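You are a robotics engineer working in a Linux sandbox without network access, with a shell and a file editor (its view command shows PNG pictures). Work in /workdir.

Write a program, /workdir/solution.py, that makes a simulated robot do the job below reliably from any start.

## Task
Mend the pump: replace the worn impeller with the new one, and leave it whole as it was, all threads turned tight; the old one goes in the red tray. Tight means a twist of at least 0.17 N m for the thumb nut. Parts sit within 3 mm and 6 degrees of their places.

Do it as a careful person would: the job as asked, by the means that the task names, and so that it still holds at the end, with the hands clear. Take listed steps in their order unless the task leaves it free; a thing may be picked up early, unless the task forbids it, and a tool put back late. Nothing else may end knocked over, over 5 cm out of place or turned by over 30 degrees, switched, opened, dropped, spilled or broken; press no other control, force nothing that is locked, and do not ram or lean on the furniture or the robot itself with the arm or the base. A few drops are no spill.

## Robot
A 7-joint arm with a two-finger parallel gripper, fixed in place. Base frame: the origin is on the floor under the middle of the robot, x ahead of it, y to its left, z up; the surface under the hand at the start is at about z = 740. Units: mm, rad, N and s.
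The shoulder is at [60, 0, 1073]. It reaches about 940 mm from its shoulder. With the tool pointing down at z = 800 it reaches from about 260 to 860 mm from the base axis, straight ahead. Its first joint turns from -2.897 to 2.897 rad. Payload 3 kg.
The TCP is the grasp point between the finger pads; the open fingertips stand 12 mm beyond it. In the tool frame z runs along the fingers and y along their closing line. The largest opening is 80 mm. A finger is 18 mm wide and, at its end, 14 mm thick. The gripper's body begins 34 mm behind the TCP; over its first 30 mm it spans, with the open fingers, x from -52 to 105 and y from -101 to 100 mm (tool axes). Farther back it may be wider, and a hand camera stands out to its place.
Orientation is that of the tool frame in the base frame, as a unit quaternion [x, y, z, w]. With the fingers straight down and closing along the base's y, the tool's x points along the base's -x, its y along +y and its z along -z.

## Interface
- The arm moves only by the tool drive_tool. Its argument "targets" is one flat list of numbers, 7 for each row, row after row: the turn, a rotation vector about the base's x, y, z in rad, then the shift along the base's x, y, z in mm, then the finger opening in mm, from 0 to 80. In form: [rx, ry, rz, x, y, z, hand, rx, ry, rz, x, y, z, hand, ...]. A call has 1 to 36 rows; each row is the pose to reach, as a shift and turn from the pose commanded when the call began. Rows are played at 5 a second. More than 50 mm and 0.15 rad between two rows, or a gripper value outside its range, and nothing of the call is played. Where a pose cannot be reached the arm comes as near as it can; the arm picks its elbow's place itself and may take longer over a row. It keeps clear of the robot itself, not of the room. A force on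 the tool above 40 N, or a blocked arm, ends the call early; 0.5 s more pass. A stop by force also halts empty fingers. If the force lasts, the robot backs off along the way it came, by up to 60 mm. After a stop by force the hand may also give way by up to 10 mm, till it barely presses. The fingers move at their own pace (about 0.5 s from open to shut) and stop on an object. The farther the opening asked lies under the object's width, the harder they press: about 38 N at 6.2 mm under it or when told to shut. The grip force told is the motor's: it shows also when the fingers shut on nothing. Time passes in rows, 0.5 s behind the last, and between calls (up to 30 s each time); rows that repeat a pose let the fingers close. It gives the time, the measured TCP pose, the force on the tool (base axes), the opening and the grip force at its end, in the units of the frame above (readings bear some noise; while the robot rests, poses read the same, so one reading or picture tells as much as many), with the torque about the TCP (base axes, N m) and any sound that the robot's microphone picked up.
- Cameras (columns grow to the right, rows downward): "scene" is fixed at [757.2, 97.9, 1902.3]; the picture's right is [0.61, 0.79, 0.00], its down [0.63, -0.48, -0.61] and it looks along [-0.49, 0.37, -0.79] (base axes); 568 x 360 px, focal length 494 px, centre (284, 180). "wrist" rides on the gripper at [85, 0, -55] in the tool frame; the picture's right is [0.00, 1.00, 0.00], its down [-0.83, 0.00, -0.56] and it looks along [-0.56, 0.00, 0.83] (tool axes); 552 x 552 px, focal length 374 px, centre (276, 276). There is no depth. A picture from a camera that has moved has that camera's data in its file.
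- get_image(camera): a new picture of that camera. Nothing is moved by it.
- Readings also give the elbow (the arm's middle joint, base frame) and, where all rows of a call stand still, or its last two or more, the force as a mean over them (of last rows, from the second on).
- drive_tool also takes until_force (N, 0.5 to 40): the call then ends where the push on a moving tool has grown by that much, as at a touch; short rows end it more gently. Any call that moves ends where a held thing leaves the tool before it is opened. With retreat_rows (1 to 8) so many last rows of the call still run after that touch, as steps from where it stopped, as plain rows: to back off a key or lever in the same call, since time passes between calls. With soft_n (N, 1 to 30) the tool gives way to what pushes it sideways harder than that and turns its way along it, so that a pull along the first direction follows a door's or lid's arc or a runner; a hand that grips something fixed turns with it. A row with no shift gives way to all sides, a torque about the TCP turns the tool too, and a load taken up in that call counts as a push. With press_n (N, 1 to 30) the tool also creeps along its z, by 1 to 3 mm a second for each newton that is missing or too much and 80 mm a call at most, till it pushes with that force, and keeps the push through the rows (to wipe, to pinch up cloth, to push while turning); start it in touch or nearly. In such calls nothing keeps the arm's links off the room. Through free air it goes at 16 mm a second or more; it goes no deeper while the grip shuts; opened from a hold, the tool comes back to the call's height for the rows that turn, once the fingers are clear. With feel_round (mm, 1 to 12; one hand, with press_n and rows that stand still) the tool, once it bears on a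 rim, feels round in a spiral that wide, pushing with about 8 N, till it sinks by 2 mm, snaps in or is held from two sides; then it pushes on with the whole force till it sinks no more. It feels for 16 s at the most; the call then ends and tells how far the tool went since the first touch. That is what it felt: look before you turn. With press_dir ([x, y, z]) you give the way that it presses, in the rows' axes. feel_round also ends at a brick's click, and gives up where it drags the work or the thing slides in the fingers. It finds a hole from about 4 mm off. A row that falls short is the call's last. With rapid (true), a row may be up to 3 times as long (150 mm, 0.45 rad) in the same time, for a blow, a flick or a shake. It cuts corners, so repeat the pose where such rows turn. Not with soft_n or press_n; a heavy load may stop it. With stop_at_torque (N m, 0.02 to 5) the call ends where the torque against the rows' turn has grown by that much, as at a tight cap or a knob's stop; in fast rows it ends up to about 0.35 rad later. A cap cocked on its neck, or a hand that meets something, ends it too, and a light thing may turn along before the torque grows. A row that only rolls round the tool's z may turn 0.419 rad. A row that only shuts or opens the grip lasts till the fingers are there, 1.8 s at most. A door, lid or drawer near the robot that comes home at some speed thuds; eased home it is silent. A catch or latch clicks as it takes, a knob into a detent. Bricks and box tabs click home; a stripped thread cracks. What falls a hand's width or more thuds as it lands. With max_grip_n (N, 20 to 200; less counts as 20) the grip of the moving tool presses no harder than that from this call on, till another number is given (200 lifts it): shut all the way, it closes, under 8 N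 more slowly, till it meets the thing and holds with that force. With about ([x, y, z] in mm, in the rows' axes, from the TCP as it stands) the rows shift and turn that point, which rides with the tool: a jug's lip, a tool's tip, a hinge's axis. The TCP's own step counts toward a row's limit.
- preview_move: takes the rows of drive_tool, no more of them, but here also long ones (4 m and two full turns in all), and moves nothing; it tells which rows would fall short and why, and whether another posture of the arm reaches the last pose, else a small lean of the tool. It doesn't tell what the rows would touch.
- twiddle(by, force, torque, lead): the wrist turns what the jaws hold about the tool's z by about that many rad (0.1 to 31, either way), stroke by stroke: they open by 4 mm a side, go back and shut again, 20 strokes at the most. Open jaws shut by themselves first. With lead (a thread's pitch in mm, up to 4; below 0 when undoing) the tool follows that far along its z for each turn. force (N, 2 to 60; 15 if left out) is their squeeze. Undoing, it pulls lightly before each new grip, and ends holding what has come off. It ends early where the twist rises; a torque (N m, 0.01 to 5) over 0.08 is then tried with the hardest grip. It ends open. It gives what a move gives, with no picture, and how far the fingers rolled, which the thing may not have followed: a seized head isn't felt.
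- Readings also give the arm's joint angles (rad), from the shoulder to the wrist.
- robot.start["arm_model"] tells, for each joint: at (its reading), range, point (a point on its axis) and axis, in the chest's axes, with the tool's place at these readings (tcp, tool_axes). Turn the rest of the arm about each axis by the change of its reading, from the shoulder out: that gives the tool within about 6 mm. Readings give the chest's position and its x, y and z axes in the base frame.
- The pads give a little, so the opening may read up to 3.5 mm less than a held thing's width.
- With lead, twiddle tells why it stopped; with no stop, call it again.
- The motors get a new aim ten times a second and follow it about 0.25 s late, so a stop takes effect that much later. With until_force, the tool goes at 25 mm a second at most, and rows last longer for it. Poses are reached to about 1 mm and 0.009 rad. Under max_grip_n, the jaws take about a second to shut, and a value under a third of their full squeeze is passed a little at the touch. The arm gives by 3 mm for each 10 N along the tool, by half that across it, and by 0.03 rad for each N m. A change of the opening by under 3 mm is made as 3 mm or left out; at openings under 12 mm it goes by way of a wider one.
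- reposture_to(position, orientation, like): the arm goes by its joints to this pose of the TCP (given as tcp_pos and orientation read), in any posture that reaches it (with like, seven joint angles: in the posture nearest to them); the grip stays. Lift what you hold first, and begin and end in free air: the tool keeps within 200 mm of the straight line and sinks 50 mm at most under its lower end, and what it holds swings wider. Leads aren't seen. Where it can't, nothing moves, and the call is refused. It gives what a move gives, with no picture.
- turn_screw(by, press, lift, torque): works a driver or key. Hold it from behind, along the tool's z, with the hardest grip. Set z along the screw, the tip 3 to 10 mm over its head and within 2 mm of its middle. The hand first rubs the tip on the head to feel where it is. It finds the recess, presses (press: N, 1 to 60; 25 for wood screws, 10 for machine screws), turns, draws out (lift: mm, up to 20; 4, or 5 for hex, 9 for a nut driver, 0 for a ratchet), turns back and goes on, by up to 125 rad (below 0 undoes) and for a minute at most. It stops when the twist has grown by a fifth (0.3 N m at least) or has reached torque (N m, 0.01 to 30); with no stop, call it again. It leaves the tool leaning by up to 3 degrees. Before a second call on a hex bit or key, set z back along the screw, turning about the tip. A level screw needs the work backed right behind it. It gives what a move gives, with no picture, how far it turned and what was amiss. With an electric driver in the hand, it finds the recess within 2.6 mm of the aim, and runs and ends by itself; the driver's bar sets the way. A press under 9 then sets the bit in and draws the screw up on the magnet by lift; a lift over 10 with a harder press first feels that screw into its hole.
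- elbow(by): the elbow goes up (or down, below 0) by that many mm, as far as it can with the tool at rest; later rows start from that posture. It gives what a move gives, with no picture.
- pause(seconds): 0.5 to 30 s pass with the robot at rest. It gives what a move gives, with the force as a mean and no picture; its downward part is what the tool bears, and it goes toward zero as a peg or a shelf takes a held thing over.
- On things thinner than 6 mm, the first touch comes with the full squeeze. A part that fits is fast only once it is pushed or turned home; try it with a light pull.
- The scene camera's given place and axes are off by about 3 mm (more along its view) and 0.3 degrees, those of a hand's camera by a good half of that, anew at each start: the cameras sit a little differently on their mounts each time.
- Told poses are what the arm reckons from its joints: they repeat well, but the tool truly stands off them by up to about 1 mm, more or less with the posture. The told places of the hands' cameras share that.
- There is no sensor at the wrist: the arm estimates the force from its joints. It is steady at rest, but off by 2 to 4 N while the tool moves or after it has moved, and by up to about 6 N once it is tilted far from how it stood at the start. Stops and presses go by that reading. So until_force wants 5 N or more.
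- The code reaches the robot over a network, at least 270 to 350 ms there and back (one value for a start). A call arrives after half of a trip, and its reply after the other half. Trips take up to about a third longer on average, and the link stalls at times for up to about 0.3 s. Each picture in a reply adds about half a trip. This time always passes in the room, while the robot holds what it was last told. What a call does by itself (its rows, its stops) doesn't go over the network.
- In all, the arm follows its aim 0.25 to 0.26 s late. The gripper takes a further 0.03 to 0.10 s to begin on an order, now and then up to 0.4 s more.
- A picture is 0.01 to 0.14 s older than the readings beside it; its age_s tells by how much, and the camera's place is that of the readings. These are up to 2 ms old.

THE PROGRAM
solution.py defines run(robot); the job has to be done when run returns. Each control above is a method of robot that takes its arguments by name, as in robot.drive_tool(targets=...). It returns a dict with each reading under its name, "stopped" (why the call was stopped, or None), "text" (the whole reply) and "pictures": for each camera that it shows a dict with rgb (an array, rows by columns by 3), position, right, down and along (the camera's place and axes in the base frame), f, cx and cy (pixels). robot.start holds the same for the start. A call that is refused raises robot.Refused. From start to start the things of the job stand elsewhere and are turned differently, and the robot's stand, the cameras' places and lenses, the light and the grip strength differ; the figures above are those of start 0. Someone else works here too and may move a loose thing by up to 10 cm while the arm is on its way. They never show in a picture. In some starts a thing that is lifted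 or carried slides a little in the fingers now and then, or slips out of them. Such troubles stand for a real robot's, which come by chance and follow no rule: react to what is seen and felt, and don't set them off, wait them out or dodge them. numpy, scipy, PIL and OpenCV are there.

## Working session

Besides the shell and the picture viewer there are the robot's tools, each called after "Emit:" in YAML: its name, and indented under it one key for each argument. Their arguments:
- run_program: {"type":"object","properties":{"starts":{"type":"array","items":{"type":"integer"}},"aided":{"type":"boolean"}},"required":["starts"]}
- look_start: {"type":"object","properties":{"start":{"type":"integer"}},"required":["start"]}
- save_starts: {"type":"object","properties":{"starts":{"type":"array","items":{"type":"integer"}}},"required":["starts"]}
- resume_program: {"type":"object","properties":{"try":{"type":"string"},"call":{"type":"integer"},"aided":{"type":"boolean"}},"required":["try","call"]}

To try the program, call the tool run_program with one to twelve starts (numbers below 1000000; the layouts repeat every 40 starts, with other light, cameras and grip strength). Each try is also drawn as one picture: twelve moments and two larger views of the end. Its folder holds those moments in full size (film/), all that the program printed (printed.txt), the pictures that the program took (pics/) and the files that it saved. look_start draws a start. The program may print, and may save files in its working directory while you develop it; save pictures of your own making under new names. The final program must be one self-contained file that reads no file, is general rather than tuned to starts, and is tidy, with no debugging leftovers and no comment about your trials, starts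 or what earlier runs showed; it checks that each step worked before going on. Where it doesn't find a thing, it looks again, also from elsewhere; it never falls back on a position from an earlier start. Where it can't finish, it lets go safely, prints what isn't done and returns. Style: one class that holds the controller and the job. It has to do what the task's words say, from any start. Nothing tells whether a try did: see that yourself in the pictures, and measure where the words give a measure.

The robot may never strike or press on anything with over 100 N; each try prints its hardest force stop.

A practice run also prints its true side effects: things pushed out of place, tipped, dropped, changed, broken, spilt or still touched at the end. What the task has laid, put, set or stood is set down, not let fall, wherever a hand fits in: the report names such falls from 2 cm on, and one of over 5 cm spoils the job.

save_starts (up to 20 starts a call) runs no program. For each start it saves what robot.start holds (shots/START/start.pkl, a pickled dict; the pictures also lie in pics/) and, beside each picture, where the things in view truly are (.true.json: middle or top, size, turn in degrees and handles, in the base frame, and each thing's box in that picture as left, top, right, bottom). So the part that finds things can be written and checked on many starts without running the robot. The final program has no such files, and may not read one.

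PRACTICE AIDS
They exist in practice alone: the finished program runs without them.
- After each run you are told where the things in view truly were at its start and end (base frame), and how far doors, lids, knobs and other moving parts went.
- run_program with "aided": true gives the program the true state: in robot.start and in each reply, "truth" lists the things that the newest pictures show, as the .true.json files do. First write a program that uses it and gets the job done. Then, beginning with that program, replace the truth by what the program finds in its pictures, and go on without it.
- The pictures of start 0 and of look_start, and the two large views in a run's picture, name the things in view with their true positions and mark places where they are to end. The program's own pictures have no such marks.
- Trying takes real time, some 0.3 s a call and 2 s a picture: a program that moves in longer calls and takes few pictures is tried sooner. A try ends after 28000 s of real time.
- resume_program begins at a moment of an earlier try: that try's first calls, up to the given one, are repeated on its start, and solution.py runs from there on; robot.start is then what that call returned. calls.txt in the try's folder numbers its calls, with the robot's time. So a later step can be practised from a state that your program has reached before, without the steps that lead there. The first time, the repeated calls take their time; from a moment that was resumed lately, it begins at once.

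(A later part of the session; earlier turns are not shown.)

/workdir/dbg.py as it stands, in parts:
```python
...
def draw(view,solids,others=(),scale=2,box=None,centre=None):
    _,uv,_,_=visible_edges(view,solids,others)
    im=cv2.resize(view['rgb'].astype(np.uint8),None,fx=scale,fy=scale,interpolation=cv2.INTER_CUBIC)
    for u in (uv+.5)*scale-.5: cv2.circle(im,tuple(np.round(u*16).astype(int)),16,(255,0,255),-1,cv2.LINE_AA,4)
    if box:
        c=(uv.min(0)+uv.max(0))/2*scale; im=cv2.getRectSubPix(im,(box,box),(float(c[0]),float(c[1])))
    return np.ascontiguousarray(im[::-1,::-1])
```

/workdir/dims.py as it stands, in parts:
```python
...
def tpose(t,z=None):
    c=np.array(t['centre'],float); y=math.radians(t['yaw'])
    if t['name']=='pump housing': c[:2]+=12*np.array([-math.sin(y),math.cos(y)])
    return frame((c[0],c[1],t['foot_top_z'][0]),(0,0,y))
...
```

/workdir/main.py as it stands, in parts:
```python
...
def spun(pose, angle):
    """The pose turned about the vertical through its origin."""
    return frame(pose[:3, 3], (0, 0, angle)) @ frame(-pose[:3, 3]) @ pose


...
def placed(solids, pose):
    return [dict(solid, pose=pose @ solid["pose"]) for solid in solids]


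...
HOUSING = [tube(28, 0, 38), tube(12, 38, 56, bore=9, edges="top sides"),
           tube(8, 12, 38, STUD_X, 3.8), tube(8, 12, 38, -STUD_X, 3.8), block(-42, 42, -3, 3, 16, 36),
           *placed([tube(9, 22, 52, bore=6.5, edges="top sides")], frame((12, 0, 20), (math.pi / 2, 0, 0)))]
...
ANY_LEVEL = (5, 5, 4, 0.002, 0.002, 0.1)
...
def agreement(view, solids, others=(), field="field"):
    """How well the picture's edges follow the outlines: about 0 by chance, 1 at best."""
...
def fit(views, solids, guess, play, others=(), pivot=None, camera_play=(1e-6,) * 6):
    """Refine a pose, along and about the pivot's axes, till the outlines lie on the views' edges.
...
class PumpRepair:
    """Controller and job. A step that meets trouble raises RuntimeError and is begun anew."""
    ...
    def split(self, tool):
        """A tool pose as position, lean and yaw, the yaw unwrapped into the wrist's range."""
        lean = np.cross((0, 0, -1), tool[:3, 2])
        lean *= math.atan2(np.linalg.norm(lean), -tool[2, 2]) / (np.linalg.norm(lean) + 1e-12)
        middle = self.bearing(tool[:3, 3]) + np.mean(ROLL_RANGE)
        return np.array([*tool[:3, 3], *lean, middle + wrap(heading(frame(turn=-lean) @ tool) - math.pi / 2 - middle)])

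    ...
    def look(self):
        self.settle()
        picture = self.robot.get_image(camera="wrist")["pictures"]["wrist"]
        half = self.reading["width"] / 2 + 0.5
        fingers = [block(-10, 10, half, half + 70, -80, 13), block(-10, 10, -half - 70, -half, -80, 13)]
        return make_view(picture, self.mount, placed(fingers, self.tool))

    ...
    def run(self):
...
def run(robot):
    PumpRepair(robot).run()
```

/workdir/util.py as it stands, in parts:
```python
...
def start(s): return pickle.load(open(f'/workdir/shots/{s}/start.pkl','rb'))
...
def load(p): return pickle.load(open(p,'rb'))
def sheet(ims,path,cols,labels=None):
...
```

```bash
cd /workdir; sed -n 680,1010p main.py; cat devtail.py
```

```text
        self.loose["pump"] = frame(pump[:3, 3], (0, 0, heading(pump) - math.pi / 2))
        ring = np.array([[*(radius * unit(0.1 * k)), 0] for radius in (110, 125, 140) for k in range(63)])
        self.wood = np.median(sample(views[0]["hue"], pixels(views[0], moved(pump, ring)))[0], axis=0)

    def survey(self):
        """Find the tray and the new impeller, and map where the board is bare."""
        centre = self.loose["pump"][:2, 3]
        grid = floor_grid(centre, self.board, 3, 300)
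        bare = np.zeros(grid.shape[:2], bool)
        for turn in (-0.3, 0, 0.3):
            self.travel(self.lookout(self.shoulder[:2] + self.radius(centre) * unit(self.bearing(centre) + turn)))
            view = self.look()
            at = pixels(view, grid)
            plain = np.linalg.norm(sample(view["wide"], at), axis=2) < 0.2
            wooden = np.linalg.norm(sample(view["hue"], at) - self.wood, axis=2) < 0.085
            bare |= plain & wooden & in_sight(view, grid.reshape(-1, 3)).reshape(bare.shape)
            for name in ("tray", "new impeller"):
                if name not in self.loose:
                    self.spot(view, name)
        bare = cv2.medianBlur(bare.astype(np.uint8), 3)
        self.room = grid[::3, ::3, :2].reshape(-1, 2), 3 * cv2.distanceTransform(bare, cv2.DIST_L2, 5)[::3, ::3].ravel()
        for name in ("tray", "new impeller"):
            if name not in self.loose:
                self.hunt(name, centre)

    def free_place(self, name):
        """A bare place on the board, near the pump, that leaves the hand room at everything."""
        points, room = self.room
        size = THINGS[name]["size"]
        cost = np.linalg.norm(points - self.loose["pump"][:2, 3], axis=1) + 0.3 * abs(self.radius(points.T) - 620)
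        cost += 30 * np.maximum(size + 35 - room, 0) + 30 * np.maximum(abs(self.radius(points.T) - 600) - 150, 0)
        for other, pose in self.loose.items():
            if other != name:
                tall = {name, other} & {"pump", "housing"}
                wanted = size + THINGS[other]["size"] + (45, 65, 65)[len(tall)]
                cost += 10 * np.maximum(wanted - np.linalg.norm(points - pose[:2, 3], axis=1), 0)
        return points[cost.argmin()]

    # ---- handling parts

    def hand_for(self, name):
        """Tool pose for gripping an upright part."""
        thing, pose = THINGS[name], self.place_of(name)
        at = moved(pose, np.array([0, 0, thing["grip"]]))
        liked = heading(pose if name == "housing" else self.loose["pump"])
        if name in self.loose and name != "housing":
            liked = self.bearing(at)
        options = [(hand_frame(at, liked + turn, pitch), abs(turn) + 8 * abs(pitch))
                   for turn in np.arange(-20, 21) * math.pi / 20 for pitch in (0, 0.1, 0.2, 0.3, -0.25)]
        return self.best_hand(options, thing["width"] + 16, name)

    def take(self, name):
        """Grip a part wherever it stands and lift it clear."""
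        if self.held == name:
            return
        thing = THINGS[name]
        opening = thing["width"] + 16
        if name in self.fitted:
            view = self.hover("pump", lambda: raised(self.hand_for(name), 40), opening)
            self.see_on_pump(view, name, self.height_of(name))
        if name in self.loose:
            far = self.hover(name, lambda: raised(self.hand_for(name), 120), opening)
            near = self.hover(name, lambda: raised(self.hand_for(name), 32), opening)
            pose = self.match([far, near], name, self.loose[name], ANY_LEVEL)[0]
            self.loose[name] = self.loose[name] if pose is None else pose
        pose, hand = self.place_of(name), self.hand_for(name)
        self.travel(raised(hand, min(self.tool[2, 3] - hand[2, 3], 25)))
        if self.move(hand, pace=5, until_force=10) and self.tool[2, 3] > hand[2, 3] + 3:
            raise RuntimeError(f"the fingers met something over the {name}")
        self.set_fingers(0, max_grip_n=45)
        if abs(self.reading["width"] + 1 - thing["width"]) > 4:
            raise RuntimeError(f"the fingers didn't close on the {name}")
        lift = thing["free"] + 5 if name in self.fitted else 15
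        if name in self.fitted:
            lift -= self.height_of(name)
            if self.move(raised(self.tool, 6), pace=2, until_force=7):
                raise RuntimeError(f"the {name} doesn't come off")
        self.held, self.grasp = name, inverse(hand) @ pose
        self.fitted.pop(name, None)
        self.loose.pop(name, None)
        self.move(raised(hand, lift), pace=8)
        self.check_grasp(self.look())

    def let_go(self):
        """Open the fingers and draw back from the part, which then counts as loose."""
        name = self.held
        self.loose[name] = self.place_of(name)
        self.held = None
        self.set_fingers(THINGS[name]["width"] + 12)
        self.move(raised(self.tool, 40), pace=20)

    def hand_to_stand(self, at):
        """Tool pose that stands the held part at a point, leaning it only where the reach needs that."""
        outward = np.array([*unit(self.bearing(at) - math.pi / 2), 0])
        options = []
        for yaw in np.arange(40) * math.pi / 20:
            tool = frame(at, (0, 0, yaw)) @ inverse(self.grasp)
            turn = abs(wrap(self.split(tool)[6] - self.bearing(at)))
            options += [(frame(at, lean * outward) @ frame(np.negative(at)) @ tool, turn + 12 * lean)
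                        for lean in (0, 0.1, 0.17, 0.24, 0.31)]
        return self.best_hand(options, THINGS[self.held]["width"] + 12, self.held)

    def stand(self, at):
        """Lower the held part till it touches, and let go."""
        name = self.held
        self.travel(raised(self.hand_to_stand(at), 22))
        self.check_grasp(self.look())
        hand = self.hand_to_stand(at)
        self.travel(raised(hand, 14))
        if not self.move(raised(hand, -6), pace=2, until_force=5) or self.tool[2, 3] > hand[2, 3] + 8:
            raise RuntimeError(f"the {name} didn't touch down at the height of its place")
        self.let_go()
        if not self.spot(self.look(), name):
            raise RuntimeError(f"the {name} doesn't stand where it was put")

    def lay_aside(self, name):
        self.take(name)
        self.stand((*self.free_place(name), self.board))

    def hand_to_fit(self, height):
        """Tool pose that holds the held part at a height over its seat."""
        thing, pump = THINGS[self.held], self.loose["pump"]
        step = thing["turns"] or math.pi / 20
        tools = [spun(pump @ thing["seat"], yaw) @ inverse(self.grasp) for yaw in np.arange(0, math.tau - 0.01, step)]
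        options = [(tool, abs(wrap(self.split(tool)[6] - heading(pump)))) for tool in tools]
        return raised(self.best_hand(options, thing["width"] + 12, self.held), height)

    def put_on(self, name, rest=0.0):
        """Bring a part to its seat, where it comes to rest that high, and see that it sits there."""
        if name in self.fitted:
            return
        self.take(name)
        above = THINGS[name]["free"] + 7
        self.hover("pump", lambda: self.hand_to_fit(above))
        self.move(self.hand_to_fit(above - 3))
        home = self.hand_to_fit(rest)
        self.move(raised(home, -4), pace=3, until_force=6 if name in NUTS else 12)
        if self.tool[2, 3] > home[2, 3] + 2:
            self.move(raised(home, above - rest), pace=8)
            raise RuntimeError(f"the {name} caught on its way down")
        self.let_go()
        height = self.see_on_pump(self.look(), name, rest)
        if height is None or height > rest + 2.5:
            raise RuntimeError(f"the {name} doesn't sit in its place")

    # ---- the thumb nuts

    def nut_height(self, name):
        """Look how far a nut stands over its seat."""
        seat = THINGS[name]["seat"]
        view = self.hover("pump", lambda: self.over_pump(seat[0, 3], 150), 36)
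        height = self.see_on_pump(view, name, self.height_of(name))
        if height is None:
            raise RuntimeError(f"the {name} doesn't show on its stud")
        return height

    def hand_at_nut(self, name, roll):
        """Tool pose with the fingers round a nut, the hand turned by roll from its bearing."""
        at = moved(self.loose["pump"], THINGS[name]["seat"][:3, 3] + (0, 0, 17))
        return hand_frame(at, self.bearing(at) + roll)

    def reach_nut(self, name, roll):
        self.hover("pump", lambda: raised(self.hand_at_nut(name, roll), 33), 34)
        if self.move(self.hand_at_nut(name, roll), pace=5, until_force=10):
            raise RuntimeError(f"the fingers met something over the {name}")

    def turn_nut(self, name, angle, grips):
        """Turn a nut by an angle (above 0 undoes it) for each grip force given, regripping in between."""
        self.reach_nut(name, STROKE_START + (STROKE if angle < 0 else 0))
        rolls = np.linspace(0, angle, math.ceil(abs(angle) / 0.41) + 1)
        lead = angle / math.tau * THREAD_PITCH
        rows = [[0, 0, 0, 0, 0, 0, 15]] + [[0, 0, roll, 0, 0, lead, 15] for roll in (*rolls, angle)]
        rows += [[0, 0, roll, 0, 0, lead, 33] for roll in (angle, *rolls[::-1])] + [[0, 0, 0, 0, 0, 0, 33]]
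        for grip in grips:
            self.drive(rows, self.tool, max_grip_n=grip)
            self.fitted[name] = raised(THINGS[name]["seat"], np.clip(self.height_of(name) + lead, 0, THREAD_LENGTH))

    def remove_nut(self, name):
        if name in self.fitted:
            turns = (THREAD_LENGTH + 0.6 - self.nut_height(name)) / THREAD_PITCH
            self.turn_nut(name, STROKE, [45] + [25] * max(1, math.ceil(turns * math.tau / STROKE) - 1))
        self.lay_aside(name)

    def start_nut(self, name):
        """Set a nut on its stud and run it down to just short of the housing."""
        self.put_on(name, THREAD_LENGTH)
        height = self.height_of(name)
        for _ in range(4):
            strokes = int((min(height, THREAD_LENGTH) - 0.7) / THREAD_PITCH * math.tau / STROKE)
            if strokes < 1:
                return
            self.turn_nut(name, -STROKE, [20] * strokes)
            height = self.nut_height(name)
        raise RuntimeError(f"the {name} doesn't run down its thread")

    def twist_holds(self, name):
        """Whether the nut stands the twist that counts as tight without turning on."""
        self.reach_nut(name, 0.8)
        self.reading = self.robot.twiddle(by=3, force=40, torque=TIGHT, lead=THREAD_PITCH)
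        self.tool = self.measured_tool()
        holds = "twist" in (self.reading["stopped"] or "")
        self.set_fingers(34)
        return holds

    def tighten(self):
        """Tighten the nuts by turns, so that the housing stays level, till the fingers slip on both."""
        for name in NUTS[::-1] * 3:
            self.turn_nut(name, -STROKE, [38])
        for name in NUTS:
            if self.nut_height(name) > 1.5 or not any(self.twist_holds(name) for _ in range(3)):
                raise RuntimeError(f"the {name} isn't tight")

    # ---- the job

    def shift_pump(self, shift):
        """Take the closed pump by its neck and move it a little."""
        goal = self.loose["pump"][:2, 3] + shift
        self.hover("pump", lambda: self.over_pump(0, 160), 40)
        self.move(self.over_pump(0, 116), pace=5, until_force=10)
        self.set_fingers(0, max_grip_n=200)
        way = frame((*(goal - self.loose["pump"][:2, 3]), 0))
        start = self.tool
        self.move(raised(start, 5), pace=2)
        self.move(way @ raised(start, 5), pace=3)
        self.move(way @ start, pace=2)
        self.loose["pump"] = way @ self.loose["pump"]
        self.set_fingers(40)
        self.hover("pump", lambda: self.over_pump(0, 160))

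    def draw_pump_near(self):
        """Bring the far nut within reach of an upright hand, if it isn't."""
        for _ in range(3):
            start = self.loose["pump"][:2, 3]
            spare = min(self.spare_reach(self.over_pump(x, 150)) for x in (-STUD_X, STUD_X))
            if spare > 10:
                return
            self.shift_pump((spare - 16) * unit(self.bearing(start)))
            self.pump_shift += self.loose["pump"][:2, 3] - start
        raise RuntimeError("the pump stays out of reach")

    def put_pump_back(self):
        if self.pump_shift.any():
            shift, self.pump_shift = -self.pump_shift, np.zeros(2)
            self.shift_pump(shift)

    def tray_place(self):
        centre = self.loose["tray"][:2, 3]
        nearer = np.clip(self.radius(centre) - 780, 0, 10)
        return (*(centre - nearer * unit(self.bearing(centre))), self.board + TRAY_FLOOR)

    def discard_worn(self):
        name = "worn impeller"
        self.take(name)
        self.hover("tray", lambda: raised(self.hand_to_stand(self.tray_place()), 130))
        self.stand(self.tray_place())
        if (abs((inverse(self.loose["tray"]) @ self.loose[name])[:3, 3]) > (32, 26, 12)).any():
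            raise RuntimeError("the worn impeller isn't in the tray")

    def withdraw(self):
        """Set down what is held, and lift the open hand clear."""
        if self.held:
            self.stand((*self.free_place(self.held), self.board))
        if "pump" in self.loose:
            self.travel(self.lookout(self.loose["pump"][:2, 3]))

    def recover(self):
        """After trouble: keep the part if it is still held, otherwise open the fingers, and rise."""
        self.settle()
        if self.held and self.reading["width"] < THINGS[self.held]["width"] - 6:
            name, self.held = self.held, None
            pose = self.tool @ self.grasp
            self.loose[name] = frame((*pose[:2, 3], self.board), (0, 0, heading(pose) - math.pi / 2))
            if apart(pose, self.loose["pump"] @ THINGS[name]["seat"]) < 5:
                self.fitted[name] = raised(THINGS[name]["seat"], THREAD_LENGTH * (name in NUTS))
                del self.loose[name]
        if not self.held:
            self.set_fingers(max(self.opening, min(self.reading["width"] + 12, 80)))
        self.rise()

    def attempt(self, step, *arguments):
        for tried in range(6):
            try:
                if tried:
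                    self.recover()
                step(*arguments)
                return True
            except (RuntimeError, self.robot.Refused) as trouble:
                print(f"{self.reading['time_s']:.0f} s: {trouble}")
        return False

    def run(self):
        steps = [("find the pump", self.find_pump),
                 ("find the tray and the new impeller", self.survey),
                 ("bring the pump within reach", self.draw_pump_near),
                 *[(f"take off the {name}", self.remove_nut, name) for name in NUTS],
                 ("take off the housing", self.lay_aside, "housing"),
                 ("put the worn impeller in the tray", self.discard_worn),
                 ("fit the new impeller", self.put_on, "new impeller"),
                 ("fit the housing", self.put_on, "housing"),
                 *[(f"screw on the {name}", self.start_nut, name) for name in NUTS],
                 ("tighten the nuts", self.tighten),
                 ("put the pump back", self.put_pump_back)]
        while steps and self.attempt(*steps[0][1:]):
            steps.pop(0)
        self.attempt(self.withdraw)
        print("Not done: " + "; ".join(step[0] for step in steps) if steps else "The pump is mended.")


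def run(robot):
    PumpRepair(robot).run()


import pickle, time, traceback
class Dev(PumpRepair):
    def __init__(s, robot):
        s.f = open('log.txt', 'w'); s.truth = []; s.n = 0; s.depth = 0
        super().__init__(robot)
    def log(s, *a): print(f"{s.reading['time_s']:6.1f}", *a, file=s.f, flush=True)
    def err(s, name, pose):
        tn = {'pump': 'pump motor', 'housing': 'pump housing', 'left nut': 'thumb nut', 'right nut': 'thumb nut'}.get(name, name); out = []
        for t in s.truth:
            if t['name'] == tn and 'centre' in t:
                c = np.array(t['centre'], float); y = math.radians(t['yaw'])
                if name == 'housing': c[:2] += 12 * unit(y + math.pi / 2)
                c[2] = t['foot_top_z'][0]; out.append((np.linalg.norm(pose[:3, 3] - c), pose[:3, 3] - c, round(math.degrees(wrap(heading(pose) - math.pi / 2 - y)), 1), t['tilt']))
        return min(out, key=lambda o: o[0])[1:] if out else ''
    def look(s):
        v = super().look(); s.truth = s.robot.img.get('truth') or []; s.n += 1
        d = {**s.reading, **s.robot.img}
        pickle.dump((d, {k: getattr(s, k) for k in ('mount', 'board', 'wood', 'loose', 'fitted', 'held', 'grasp', 'opening')}), open(f'v{s.n:03d}.pkl', 'wb'))
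        s.log('LOOK', s.n, s.reading['tcp_pos'], 'w', s.reading['width']); return v
    def match(s, views, name, guess, play):
        t = time.process_time(); pose, score, _ = fit(views, s.shape(name), guess, play, s.screens(name)); col = s.right_colour(views[-1], name, pose)
        if score > 0.25 or play is not ANY_LEVEL: s.log('   match', name, round(score, 2), '' if col else 'COLOUR', pose[:3, 3], 'err', *s.err(name, pose))
        return (pose, score) if score > GOOD_MATCH and col else (None, 0)
    def check_grasp(s, view):
        super().check_grasp(view); p = s.tool @ s.grasp
        s.log('   grasp', s.held, round(agreement(view, placed(THINGS[s.held]['solids'], p)), 2), s.grasp[:3, 3], 'tilt', round(tilt(p), 3), 'err', *s.err(s.held, p))
    def drive(s, rows, end, **o):
        try: return super().drive(rows, end, **o)
        finally:
            l = s.reading
            if o or l['stopped'] or 'out of reach' in l['text']: s.log('   drive', o, l['tcp_pos'], 'aim', end[:3, 3], 'F', l['ft_force'], 'Tz', l['torque'][2], 'w', l['width'], l['finger_force'], 'q7', l['joint angles'][6], (l['stopped'] or '')[:50], 'SHORT' * ('out of reach' in l['text']))
            if 'sound' in l and l['sound']: s.log('   SOUND', l['sound'])
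    def twist_holds(s, name):
        r = super().twist_holds(name); s.log('   twist', name, r); return r
    def attempt(s, step, *a):
        s.log('STEP', step.__name__, *a); return super().attempt(step, *a)
    def recover(s):
        s.log('RECOVER', s.held); super().recover()
    def find_pump(s):
        super().find_pump(); s.log('   mount', s.mount[:3, 3], Rot.from_matrix(s.mount[:3, :3]).as_rotvec() * 1000, 'board', s.board, 'wood', s.wood)
class Spy:
    def __init__(s, robot): s.robot = robot; s.job = None
    def __getattr__(s, k): return getattr(s.robot, k)
    def get_image(s, **o):
        s.img = s.robot.get_image(**o); return s.img
    def twiddle(s, **o):
        r = s.robot.twiddle(**o); s.job.log('   twiddle', o, r['stopped'], r['torque'], r['text'][-170:].replace('\n', ' ')); return r
def run(robot):
    np.set_printoptions(precision=2, suppress=True, linewidth=200)
    spy = Spy(robot); spy.job = Dev(spy); spy.job.run()
```

```bash
cd /workdir; ls runs | tail -15; ls runs/024_start7 | head -20; cat runs/024_start7/printed.txt | head -30; awk '$1>330 && $1<480' runs/024_start7/log.txt | cut -c1-220
```

```text
022_start18
022_start22
022_start24
023_start18
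023_start24
024_start0
024_start10
024_start13
024_start14
024_start15
024_start22
024_start3
024_start39
024_start7
024_start8
calls.txt
film
film.png
log.txt
pics
printed.txt
solution.py
v001.pkl
v002.pkl
v003.pkl
v004.pkl
v005.pkl
v006.pkl
v007.pkl
v008.pkl
v009.pkl
v010.pkl
v011.pkl
v012.pkl
v013.pkl
380 s: stopped in row 3: the held thing left the tool; the commanded pose is now the measured one
460 s: the left nut caught on its way down
The pump is mended.
 333.2 LOOK 30 [478.4, 461.7, 894.0] w 30.1
 333.2    match new impeller 0.81  [479.27 461.17 747.57] err [ 1.27  0.17 -1.43] 89.8 0
 336.4 LOOK 31 [479.1, 460.7, 807.3] w 30.1
 336.4    match new impeller 0.72  [479.37 461.6  747.62] err [ 1.37  0.6  -1.38] 89.8 0
 336.4    match new impeller 0.72  [479.   461.04 748.39] err [ 1.    0.04 -0.61] 89.7 0
 339.9    drive {'until_force': 10} [479.4, 460.8, 775.4] aim [478.99 461.03 775.39] F [0.2, 0.3, 0.8] Tz -0.01 w 30.1 0.1 q7 -0.044  
 341.4    drive {'max_grip_n': 45} [479.6, 460.6, 775.4] aim [478.99 461.03 775.39] F [0.4, 0.4, 0.6] Tz -0.03 w 12.5 35.1 q7 -0.04  
 343.9 LOOK 32 [479.3, 460.6, 790.1] w 12.5
 343.9    grasp new impeller 0.59 [-0.31 -0.33 26.99] tilt 0.028 err [ 0.68 -0.49 -0.89] 88.2 0
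 351.5 LOOK 33 [535.1, 578.8, 869.1] w 12.5
 351.5    grasp new impeller 0.64 [-1.5  -0.62 27.31] tilt 0.019 err [ 0.73 -0.81 -0.16] 86.9 2
 351.5    match pump 0.84  [535.88 577.96 748.73] err [ 0.88 -0.04 -0.27] 0.2 0
 355.7    drive {'until_force': 12} [534.6, 579.4, 843.6] aim [534.3  579.09 840.03] F [-0.9, -1.3, 5.5] Tz -0.04 w 12.4 35.0 q7 1.349  
 360.3 LOOK 34 [534.5, 579.2, 879.4] w 26.4
 360.3    match pump 0.83  [535.64 578.13 748.73] err [ 0.64  0.13 -0.27] 0.2 0
 360.3    match new impeller 0.59  [535.37 578.11 816.4 ] err [ 0.37 -0.89 -0.6 ] 83.9 0
 360.3 STEP put_on housing
 367.1 LOOK 35 [337.1, 686.0, 924.2] w 40.4
 367.1    match housing 0.77  [337.74 686.17 749.06] err [ 0.03 -1.25  0.06] 0.3 0
 370.5 LOOK 36 [337.9, 686.4, 836.5] w 40.4
 370.5    match housing 0.67  [337.91 686.63 748.98] err [ 0.21 -0.79 -0.02] 0.3 0
 370.5    match housing 0.68  [337.87 686.45 748.97] err [ 0.16 -0.97 -0.03] 0.3 0
 374.1    drive {'until_force': 10} [338.1, 686.4, 804.2] aim [337.74 686.23 803.97] F [-0.8, 0.1, -0.3] Tz 0.09 w 40.4 0.0 q7 -0.035  
 375.6    drive {'max_grip_n': 45} [338.0, 686.4, 804.4] aim [337.74 686.23 803.97] F [-0.6, 0.0, -0.1] Tz 0.09 w 23.4 34.7 q7 -0.033  
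 378.2 LOOK 37 [338.0, 686.0, 818.9] w 23.4
 378.2    grasp housing 0.65 [-0.37  0.23 55.42] tilt 0.009 err [0.12 0.1  0.48] 0.2 0
 380.1    drive {} [338.0, 685.8, 940.3] aim [338.   686.   938.47] F [-0.1, 1.4, 0.6] Tz -0.07 w 0.0 24.9 q7 -0.037 stopped in row 3: the held thing left the tool; th 
 380.1 RECOVER housing
 385.2 LOOK 38 [338.1, 686.5, 923.5] w 40.0
 385.2    match housing -0.01  [336.77 687.17 748.46] err [ -7.73 -26.96  -0.54] -41.6 0
 385.2    match housing 0.61  [345.01 713.8  748.76] err [ 0.51 -0.32 -0.24] -179.9 0
 394.9 LOOK 39 [344.6, 713.7, 923.5] w 40.0
 394.9    match housing 0.62  [346.06 714.06 748.62] err [ 1.55 -0.07 -0.38] -179.9 0
 398.0 LOOK 40 [346.0, 714.2, 835.9] w 40.0
 398.0    match housing 0.62  [345.72 714.04 748.54] err [ 1.21 -0.09 -0.46] -179.8 0
 398.0    match housing 0.61  [345.86 713.98 748.46] err [ 1.36 -0.15 -0.54] -179.9 0
 401.5    drive {'until_force': 10} [346.3, 714.3, 802.9] aim [345.76 713.95 803.46] F [-1.7, 0.5, -1.0] Tz -0.04 w 40.0 0.1 q7 -3.049  
 403.0    drive {'max_grip_n': 45} [346.5, 714.3, 803.0] aim [345.76 713.95 803.46] F [-1.5, 0.2, -1.5] Tz -0.04 w 23.3 35.4 q7 -3.049  
 405.6 LOOK 41 [345.7, 714.1, 818.2] w 23.3
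 405.6    grasp housing 0.52 [-0.28 -0.03 54.21] tilt 0.005 err [ 0.15 -0.53 -0.01] -179.5 0
 419.8 LOOK 42 [534.8, 578.0, 912.5] w 23.3
 419.8    grasp housing 0.44 [ 0.54 -0.84 53.3 ] tilt 0.006 err [ 0.31 -0.57  0.19] 179.5 0
 419.8    match pump 0.84  [535.86 577.87 748.62] err [ 0.86 -0.13 -0.38] 0.2 0
 426.6    drive {'until_force': 12} [536.0, 578.8, 865.0] aim [535.69 578.12 859.93] F [-1.1, 2.2, 5.6] Tz -0.07 w 23.3 35.1 q7 1.011  
 431.1 LOOK 43 [535.8, 578.4, 900.4] w 36.2
 431.1    match pump 0.7  [536.21 577.93 748.54] err [ 1.21 -0.07 -0.46] 0.3 0
 431.1    match housing 0.48  [536.   578.15 810.94] err [-0.13 -0.78 -0.06] -179.7 0
 431.1 STEP start_nut left nut
 436.4 LOOK 44 [533.6, 396.8, 883.0] w 41.3
 436.4    match left nut 0.77  [534.52 397.4  748.99] err [ 0.52 -0.6  -0.01] 151.4 0
 439.7 LOOK 45 [534.8, 397.8, 793.9] w 41.3
 439.7    match left nut 0.74  [534.45 397.38 748.94] err [ 0.45 -0.62 -0.06] 151.4 0
 439.7    match left nut 0.74  [534.68 397.57 748.66] err [ 0.68 -0.43 -0.34] 151.3 0
 443.2    drive {'until_force': 10} [534.8, 397.3, 762.4] aim [534.61 397.57 762.16] F [0.0, 0.1, -0.9] Tz -0.03 w 41.3 0.2 q7 -0.005  
 444.7    drive {'max_grip_n': 45} [534.7, 397.3, 762.4] aim [534.61 397.57 762.16] F [0.0, -0.1, -0.8] Tz -0.02 w 24.0 35.1 q7 -0.005  
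 447.2 LOOK 46 [534.7, 396.8, 777.2] w 24.0
 447.2    grasp left nut 0.77 [-1.25 -0.15 14.12] tilt 0.012 err [ 0.68  0.52 -0.93] 150.5 1
 455.1 LOOK 47 [514.0, 622.6, 883.9] w 24.0
 455.1    grasp left nut 0.77 [-2.   -0.65 14.4 ] tilt 0.007 err [ 1.02 -1.23 -0.5 ] 149.2 0
 455.1    match pump 0.75  [535.92 577.69 748.29] err [ 0.92 -0.31 -0.71] 0.1 0
 458.8    drive {'until_force': 6} [514.9, 623.2, 874.7] aim [514.36 623.06 864.81] F [-1.1, 0.1, -0.8] Tz -0.07 w 24.0 34.9 q7 1.752 stopped in row 5: the force on the tool changed by 
 460.1 RECOVER left nut
 464.9 LOOK 48 [514.7, 623.3, 883.5] w 24.0
 464.9    grasp left nut 0.77 [-2.23 -0.46 14.06] tilt 0.004 err [ 0.9  -0.46 -0.58] 150.7 0
 464.9    match pump 0.76  [536.23 577.5  748.35] err [ 1.23 -0.5  -0.65] 0.1 0
 468.9    drive {'until_force': 6} [514.2, 622.9, 868.7] aim [514.54 622.95 864.53] F [-0.4, 0.4, 0.4] Tz -0.01 w 24.0 35.3 q7 1.761 stopped in row 6: the force on the tool changed by 
 473.0 LOOK 49 [514.5, 622.5, 908.2] w 37.0
 473.0    match pump 0.71  [536.05 577.4  748.31] err [ 1.05 -0.6  -0.69] 0.0 0
 473.0    match left nut 0.78  [515.62 620.97 854.18] err [ 0.62 -1.03 -0.82] 159.0 0
```

```bash
cd /workdir; cat dbg.py; cat util.py; cat t2.py | head -60; cat ed.py
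```

```text
from main import *
def draw(view,solids,others=(),scale=2,box=None,centre=None):
    _,uv,_,_=visible_edges(view,solids,others)
    im=cv2.resize(view['rgb'].astype(np.uint8),None,fx=scale,fy=scale,interpolation=cv2.INTER_CUBIC)
    for u in (uv+.5)*scale-.5: cv2.circle(im,tuple(np.round(u*16).astype(int)),16,(255,0,255),-1,cv2.LINE_AA,4)
    if box:
        c=(uv.min(0)+uv.max(0))/2*scale; im=cv2.getRectSubPix(im,(box,box),(float(c[0]),float(c[1])))
    return np.ascontiguousarray(im[::-1,::-1])
import pickle,numpy as np,cv2,json
def ray(c,u,v):
    d=np.array(c['along'])+np.array(c['right'])*(u-c['cx'])/c['f']+np.array(c['down'])*(v-c['cy'])/c['f']; return d
def hit(c,u,v,z):
    d=ray(c,u,v); p=np.array(c['position']); return p+d*(z-p[2])/d[2]
def proj(c,P):
    d=np.array(P,float)-np.array(c['position']); z=d@np.array(c['along'])
    return np.stack([c['cx']+c['f']*(d@np.array(c['right']))/z, c['cy']+c['f']*(d@np.array(c['down']))/z],-1)
def start(s): return pickle.load(open(f'/workdir/shots/{s}/start.pkl','rb'))
def things(s,cam='scene'): return json.load(open(f'/workdir/shots/{s}/pics/000_{cam}.true.json'))['things']
def load(p): return pickle.load(open(p,'rb'))
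def sheet(ims,path,cols,labels=None):
    h=max(i.shape[0] for i in ims); w=max(i.shape[1] for i in ims); out=[]
    for k,i in enumerate(ims):
        o=np.zeros((h,w,3),np.uint8); o[:i.shape[0],:i.shape[1]]=i[:,:,::-1] if i.ndim==3 else i[:,:,None]
        if labels: cv2.putText(o,str(labels[k]),(4,16),0,0.55,(0,255,255),1,cv2.LINE_AA)
        out.append(o)
    while len(out)%cols: out.append(out[0]*0)
    cv2.imwrite(path,np.vstack([np.hstack(out[i:i+cols]) for i in range(0,len(out),cols)]))
from main import *
import util,glob,time,os,sys
from dims import tpose
np.set_printoptions(precision=2,suppress=True,linewidth=200)
NOMINAL = np.array([[0, -.827, -.5622, 85], [1, 0, 0, 0], [0, -.5622, .827, -55], [0, 0, 0, 1]])
class R:
    def get_image(s,camera):
        d=s.d; t=make_view(d)['camera']@inverse(NOMINAL)
        return dict(tcp_pos=t[:3,3],orientation=Rot.from_matrix(t[:3,:3]).as_quat(),width=d['width'],pictures={'wrist':d})
def err(p,t):
    if p is None: return 'NONE'
    T=tpose(t); return f"{(p-T)[:3,3]} {math.degrees(wrap(heading(p)-heading(T))):.1f}"
run=sys.argv[1]
r=R(); r.start=util.start(int(run.split('start')[1])); j=PumpRepair(r); views=[]
for p in sorted(glob.glob(f'runs/{run}/my_*.pkl')):
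    tag=p.split('/')[-1][7:-4]; r.d=d=util.load(p); T={t['name']:t for t in d['truth']}; t0=time.time(); o=None
    def sc(name,pose,v): return 0 if pose is None else round(agreement(v,placed(j.shape(name),pose),j.screens(name)),2)
    if tag=='ready':
        v=j.look(); pose=j.search(v,'pump'); j.loose['pump']=pose; o=err(pose,T['pump motor']),sc('pump',pose,v); views=[v]
        ring = np.array([[*(radius * unit(0.1 * k)), 0] for radius in (110, 125, 140) for k in range(63)])
        j.wood = np.median(sample(v["hue"], pixels(v, moved(pose, ring)))[0], axis=0)
        pose=j.search(v,'new impeller'); o+=('imp',err(pose,T['new impeller']) if 'new impeller' in T else pose,sc('new impeller',pose,v),'tray',red_rectangle(v,749) is not None)
    elif tag=='whole':
        views.append(j.look())
        if len(views)==4:
            pump,score,mount=fit(views,j.shape('pump'),j.loose['pump'],ANY_LEVEL,camera_play=CAMERA_PLAY); j.mount=mount; j.board=pump[2,3]; j.loose['pump']=pump
            o=err(pump,T['pump motor']),round(score,2),mount[:3,3]
    elif tag in('nonuts','h_over','worn','bare','new','w_over','done'):
        j.fitted={n:THINGS[n]['seat'] for n in {'nonuts':['housing'],'h_over':['housing'],'worn':['worn impeller'],'w_over':['worn impeller'],'bare':[],'new':['new impeller'],'done':['housing',*NUTS]}[tag]}
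        v=j.look(); pose,s=j.match([v],'pump',j.loose['pump'],ON_FLOOR); o=err(pose,T['pump motor']),round(s,2)
        if tag!='done' and int(p.split('/')[-1][3:6])%4: o=None
        if o:
            pose=j.search(v,'pump'); o+=('search',err(pose,T['pump motor']))
            for n in list(j.fitted):
                h=j.see_on_pump(v,n); o+=(n,h and round(float(h),2),sc(n,j.place_of(n),v))
    elif tag in('nut_laid','n2_over','housing_laid','h2_over','n_over','worn_laid'):
        n,tn={'nut_laid':('left nut','thumb nut'),'n2_over':('left nut','thumb nut'),'housing_laid':('housing','pump housing'),'h2_over':('housing','pump housing'),'n_over':('new impeller',)*2,'worn_laid':('worn impeller',)*2}[tag]
        j.fitted={}; v=j.look(); pose=j.search(v,n)
        t=min((t for t in d['truth'] if t['name']==tn),key=lambda t:apart(tpose(t),j.tool if pose is None else pose)); o=err(pose,t),sc(n,pose,v)
        if tag=='worn_laid':
            q=red_rectangle(v,749); o+=('tray',q is not None and q[:2,3]-T['red tray']['top'][:2])
    elif tag in('nut_held','n2_held','h_held','h2_held','w_held','n_held','nut_low','housing_low','worn_low'):
        n={'nut':'left nut','n2':'left nut','h':'housing','h2':'housing','housing':'housing','w':'worn impeller','worn':'worn impeller','n':'new impeller'}[tag.split('_')[0]]
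        tn={'left nut':'thumb nut','housing':'pump housing'}.get(n,n); v=j.look(); t=min((t for t in d['truth'] if t['name']==tn),key=lambda t:apart(tpose(t),j.tool))
        j.held=n; j.grasp=inverse(j.tool)@tpose(t)
        try: j.check_grasp(v); o=err(j.tool@j.grasp,t),round(agreement(v,placed(THINGS[n]['solids'],j.tool@j.grasp)),2),'inhand',j.grasp[:3,3],round(tilt(j.tool@j.grasp),3)
        except RuntimeError as e: o=(e,)
        j.held=None
    if o: print(p.split('/')[-1][3:-4],*o,f'{time.time()-t0:.1f}s')
class Ed:
    def __init__(s,p): s.p=p; s.s=open(p).read()
    def __call__(s,a,b):
        assert s.s.count(a)==1,(a,s.s.count(a)); s.s=s.s.replace(a,b)
    def between(s,a,b,new):
        assert s.s.count(a)==1,(a,s.s.count(a)); i=s.s.index(a); j=s.s.index(b,i+1); s.s=s.s[:i]+new+s.s[j:]
    def save(s): open(s.p,'w').write(s.s)
```

View /workdir/runs/024_start7/film.png

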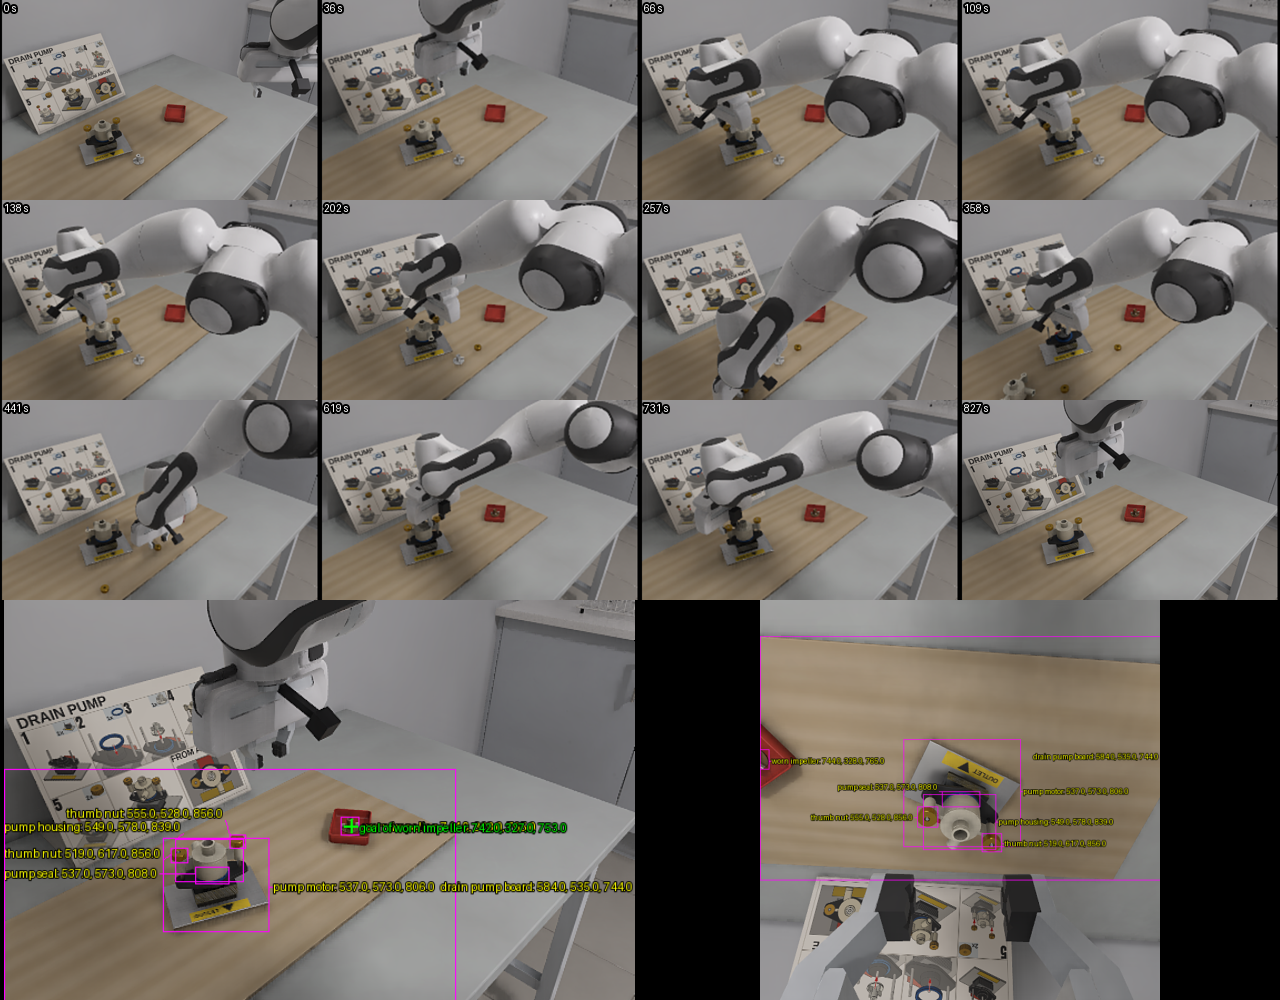

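```bash
cd /workdir; cat > rj.py <<'EOF'
from main import *
import util,glob,sys,dbg
np.set_printoptions(precision=2,suppress=True,linewidth=200)
class R:
    Refused=KeyError
    def pause(s,seconds): return s.d
    def get_image(s,camera): return s.d
def job(run,n):
    d,st=util.load(f'runs/{run}/v{n:03d}.pkl')
    r=R(); r.start=util.start(int(run.split('start')[1])%40); r.d=d
    j=PumpRepair(r)
    for k,v in st.items(): setattr(j,k,v)
    v=j.look(); j.truth=d.get('truth') or []
    return j,v
EOF
cat > a1.py <<'EOF'
from rj import *
from dims import tpose
ims=[];lab=[]
for n in (37,38,39,40,41,43):
    j,v=job('024_start7',n)
    t=[t for t in j.truth if t['name']=='pump housing'][0]; T=tpose(t)
    for k in (0,math.pi):
        p=spun(T,k)
        p,s,_=fit([v],HOUSING,p,ANY_LEVEL)
        ims.append(dbg.draw(v,placed(HOUSING,p),scale=1.5,box=400)); lab.append(f'{n} {k:.0f} {s:.2f} wide {agreement(v,placed(HOUSING,p),field="wide"):.2f} outlet {agreement(v,placed(HOUSING[-1:],p),placed(HOUSING[:-1],p)):.2f}')
util.sheet(ims,'tmp/a.png',4,lab)
EOF
python3 a1.py
```

```text
(no output)
```

View /workdir/tmp/a.png

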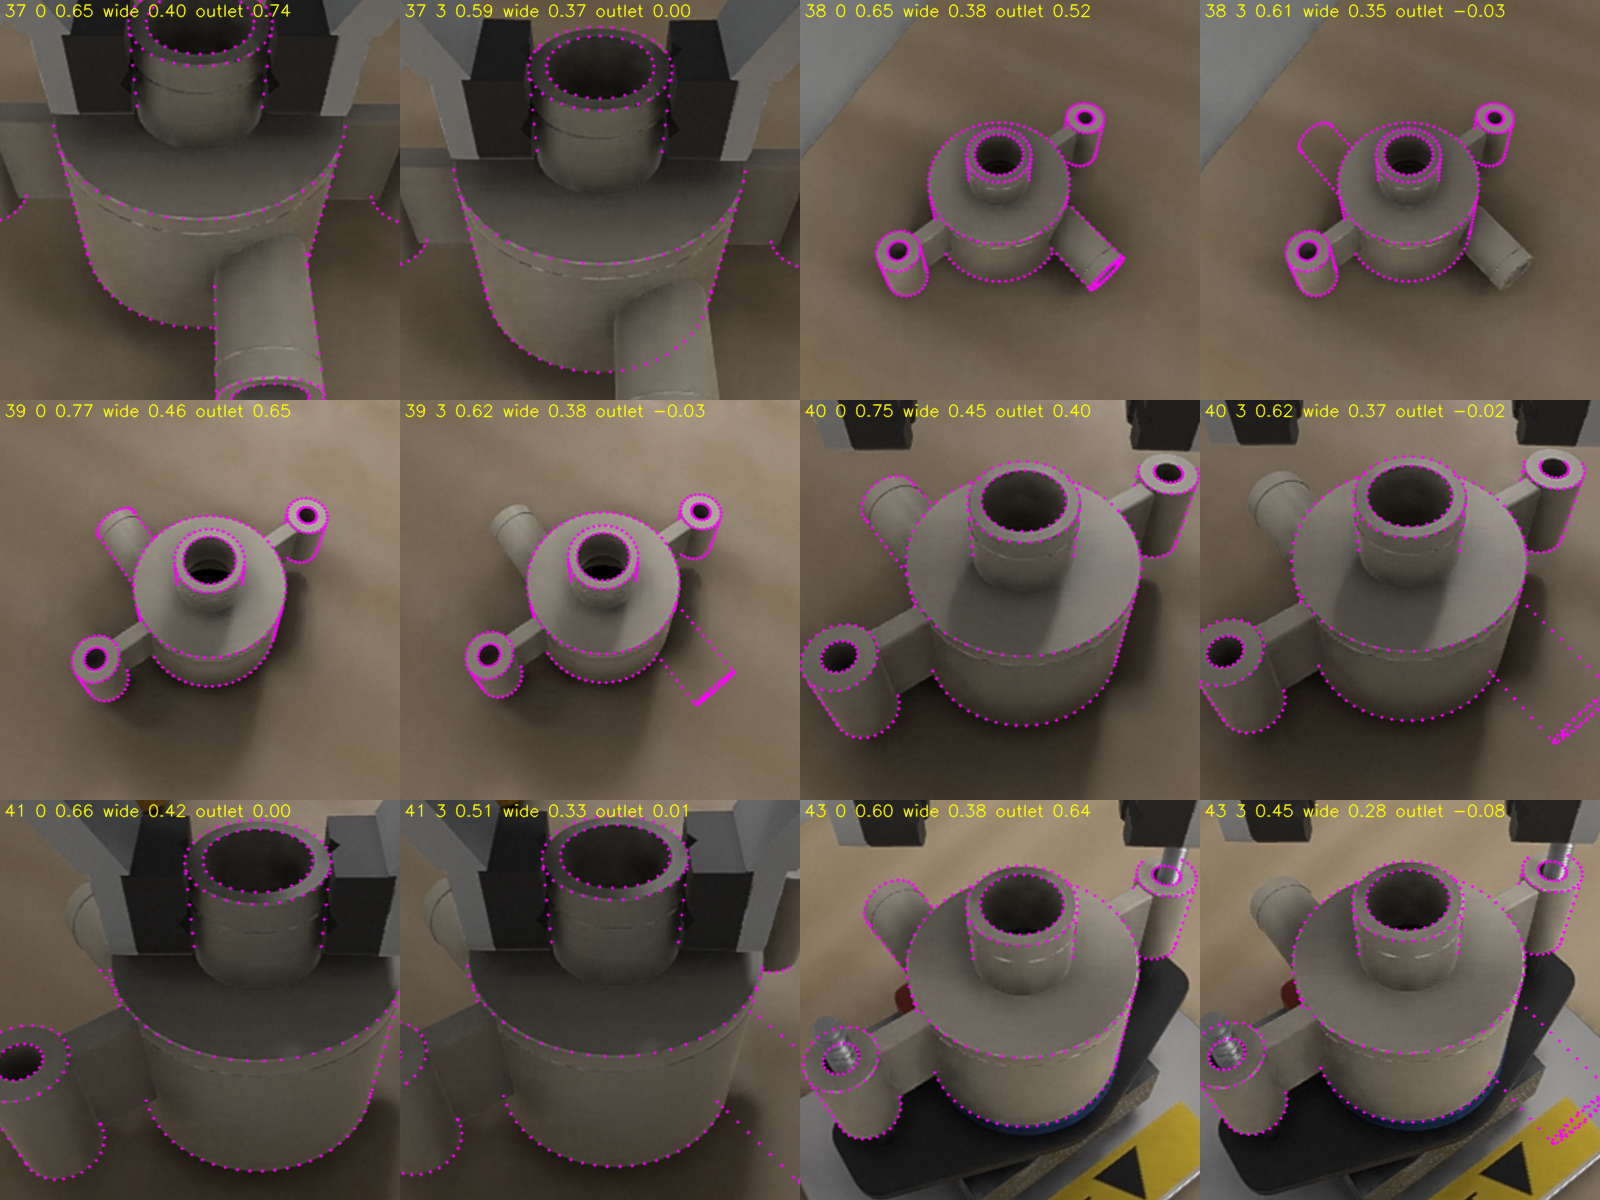

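```bash
cd /workdir; cat runs/024_start8/printed.txt | head -30; grep -n "match pump\|STEP\|RECOVER\|nut" runs/024_start8/log.txt | awk '{ $1=""; print }' | cut -c1-150 | sed -n 1,400p | awk 'NR<12 || NR>70'
```

```text
606 s: the right nut doesn't show on its stud
634 s: stopped in row 3: the held thing left the tool; the commanded pose is now the measured one
637 s: the hand has no way to the right nut
640 s: the hand has no way to the right nut
643 s: the hand has no way to the right nut
646 s: the hand has no way to the right nut
Not done: screw on the right nut; tighten the nuts; put the pump back
 0.0 STEP find_pump
 3.9 match pump 0.79 [ 69.21 629.61 748.44] err [-3.79 3.61 -0.56] 0.1 0
 10.1 match pump 0.77 [ 69.41 629.91 748.5 ] err [-3.59 3.91 -0.5 ] 0.2 0
 25.8 STEP survey
 38.8 STEP draw_pump_near
 38.8 STEP remove_nut left nut
 42.8 match pump 0.77 [ 72.75 626.64 748.9 ] err [-0.25 0.64 -0.1 ] 0.1 0
 42.8 match pump 0.78 [ 72.76 626.65 748.96] err [-0.24 0.65 -0.04] 0.1 0
 42.8 match left nut 0.75 [ 24.9 631.35 848.96] err [-0.1 0.35 -0.04] 0.1 0
 48.1 match pump 0.8 [ 73.2 626.36 748.57] err [ 0.2 0.36 -0.43] 0.2 0
 120.5 match pump 0.8 [ 73.11 626.42 748.57] err [ 0.11 0.42 -0.43] 0.2 0
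 612.0 match right nut 0.8 [119.41 621.96 849.41] err [-0.59 0.96 -1.59] 166.1 0
 615.3 match right nut 0.77 [119.8 622.93 849.57] err [-0.2 1.93 -1.43] 166.1 0
 615.3 match right nut 0.76 [119.86 621.56 850.91] err [-0.14 0.56 -0.09] 166.0 0
 622.9 grasp right nut 0.83 [ 0.23 -0.83 14.13] tilt 0.066 err [0.06 0.85 1.37] 168.2 4
 628.1 grasp right nut 0.55 [-1.56 -0.93 9.04] tilt 0.436 err [-0.84 1.75 12.01] 170.3 13
 628.1 match pump 0.07 [ 70.65 628.56 748.36] err [-16.35 1.56 1.36] 3.7 13
 634.0 RECOVER right nut
 636.8 RECOVER None
 639.6 RECOVER None
 642.7 RECOVER None
 645.7 STEP withdraw
```

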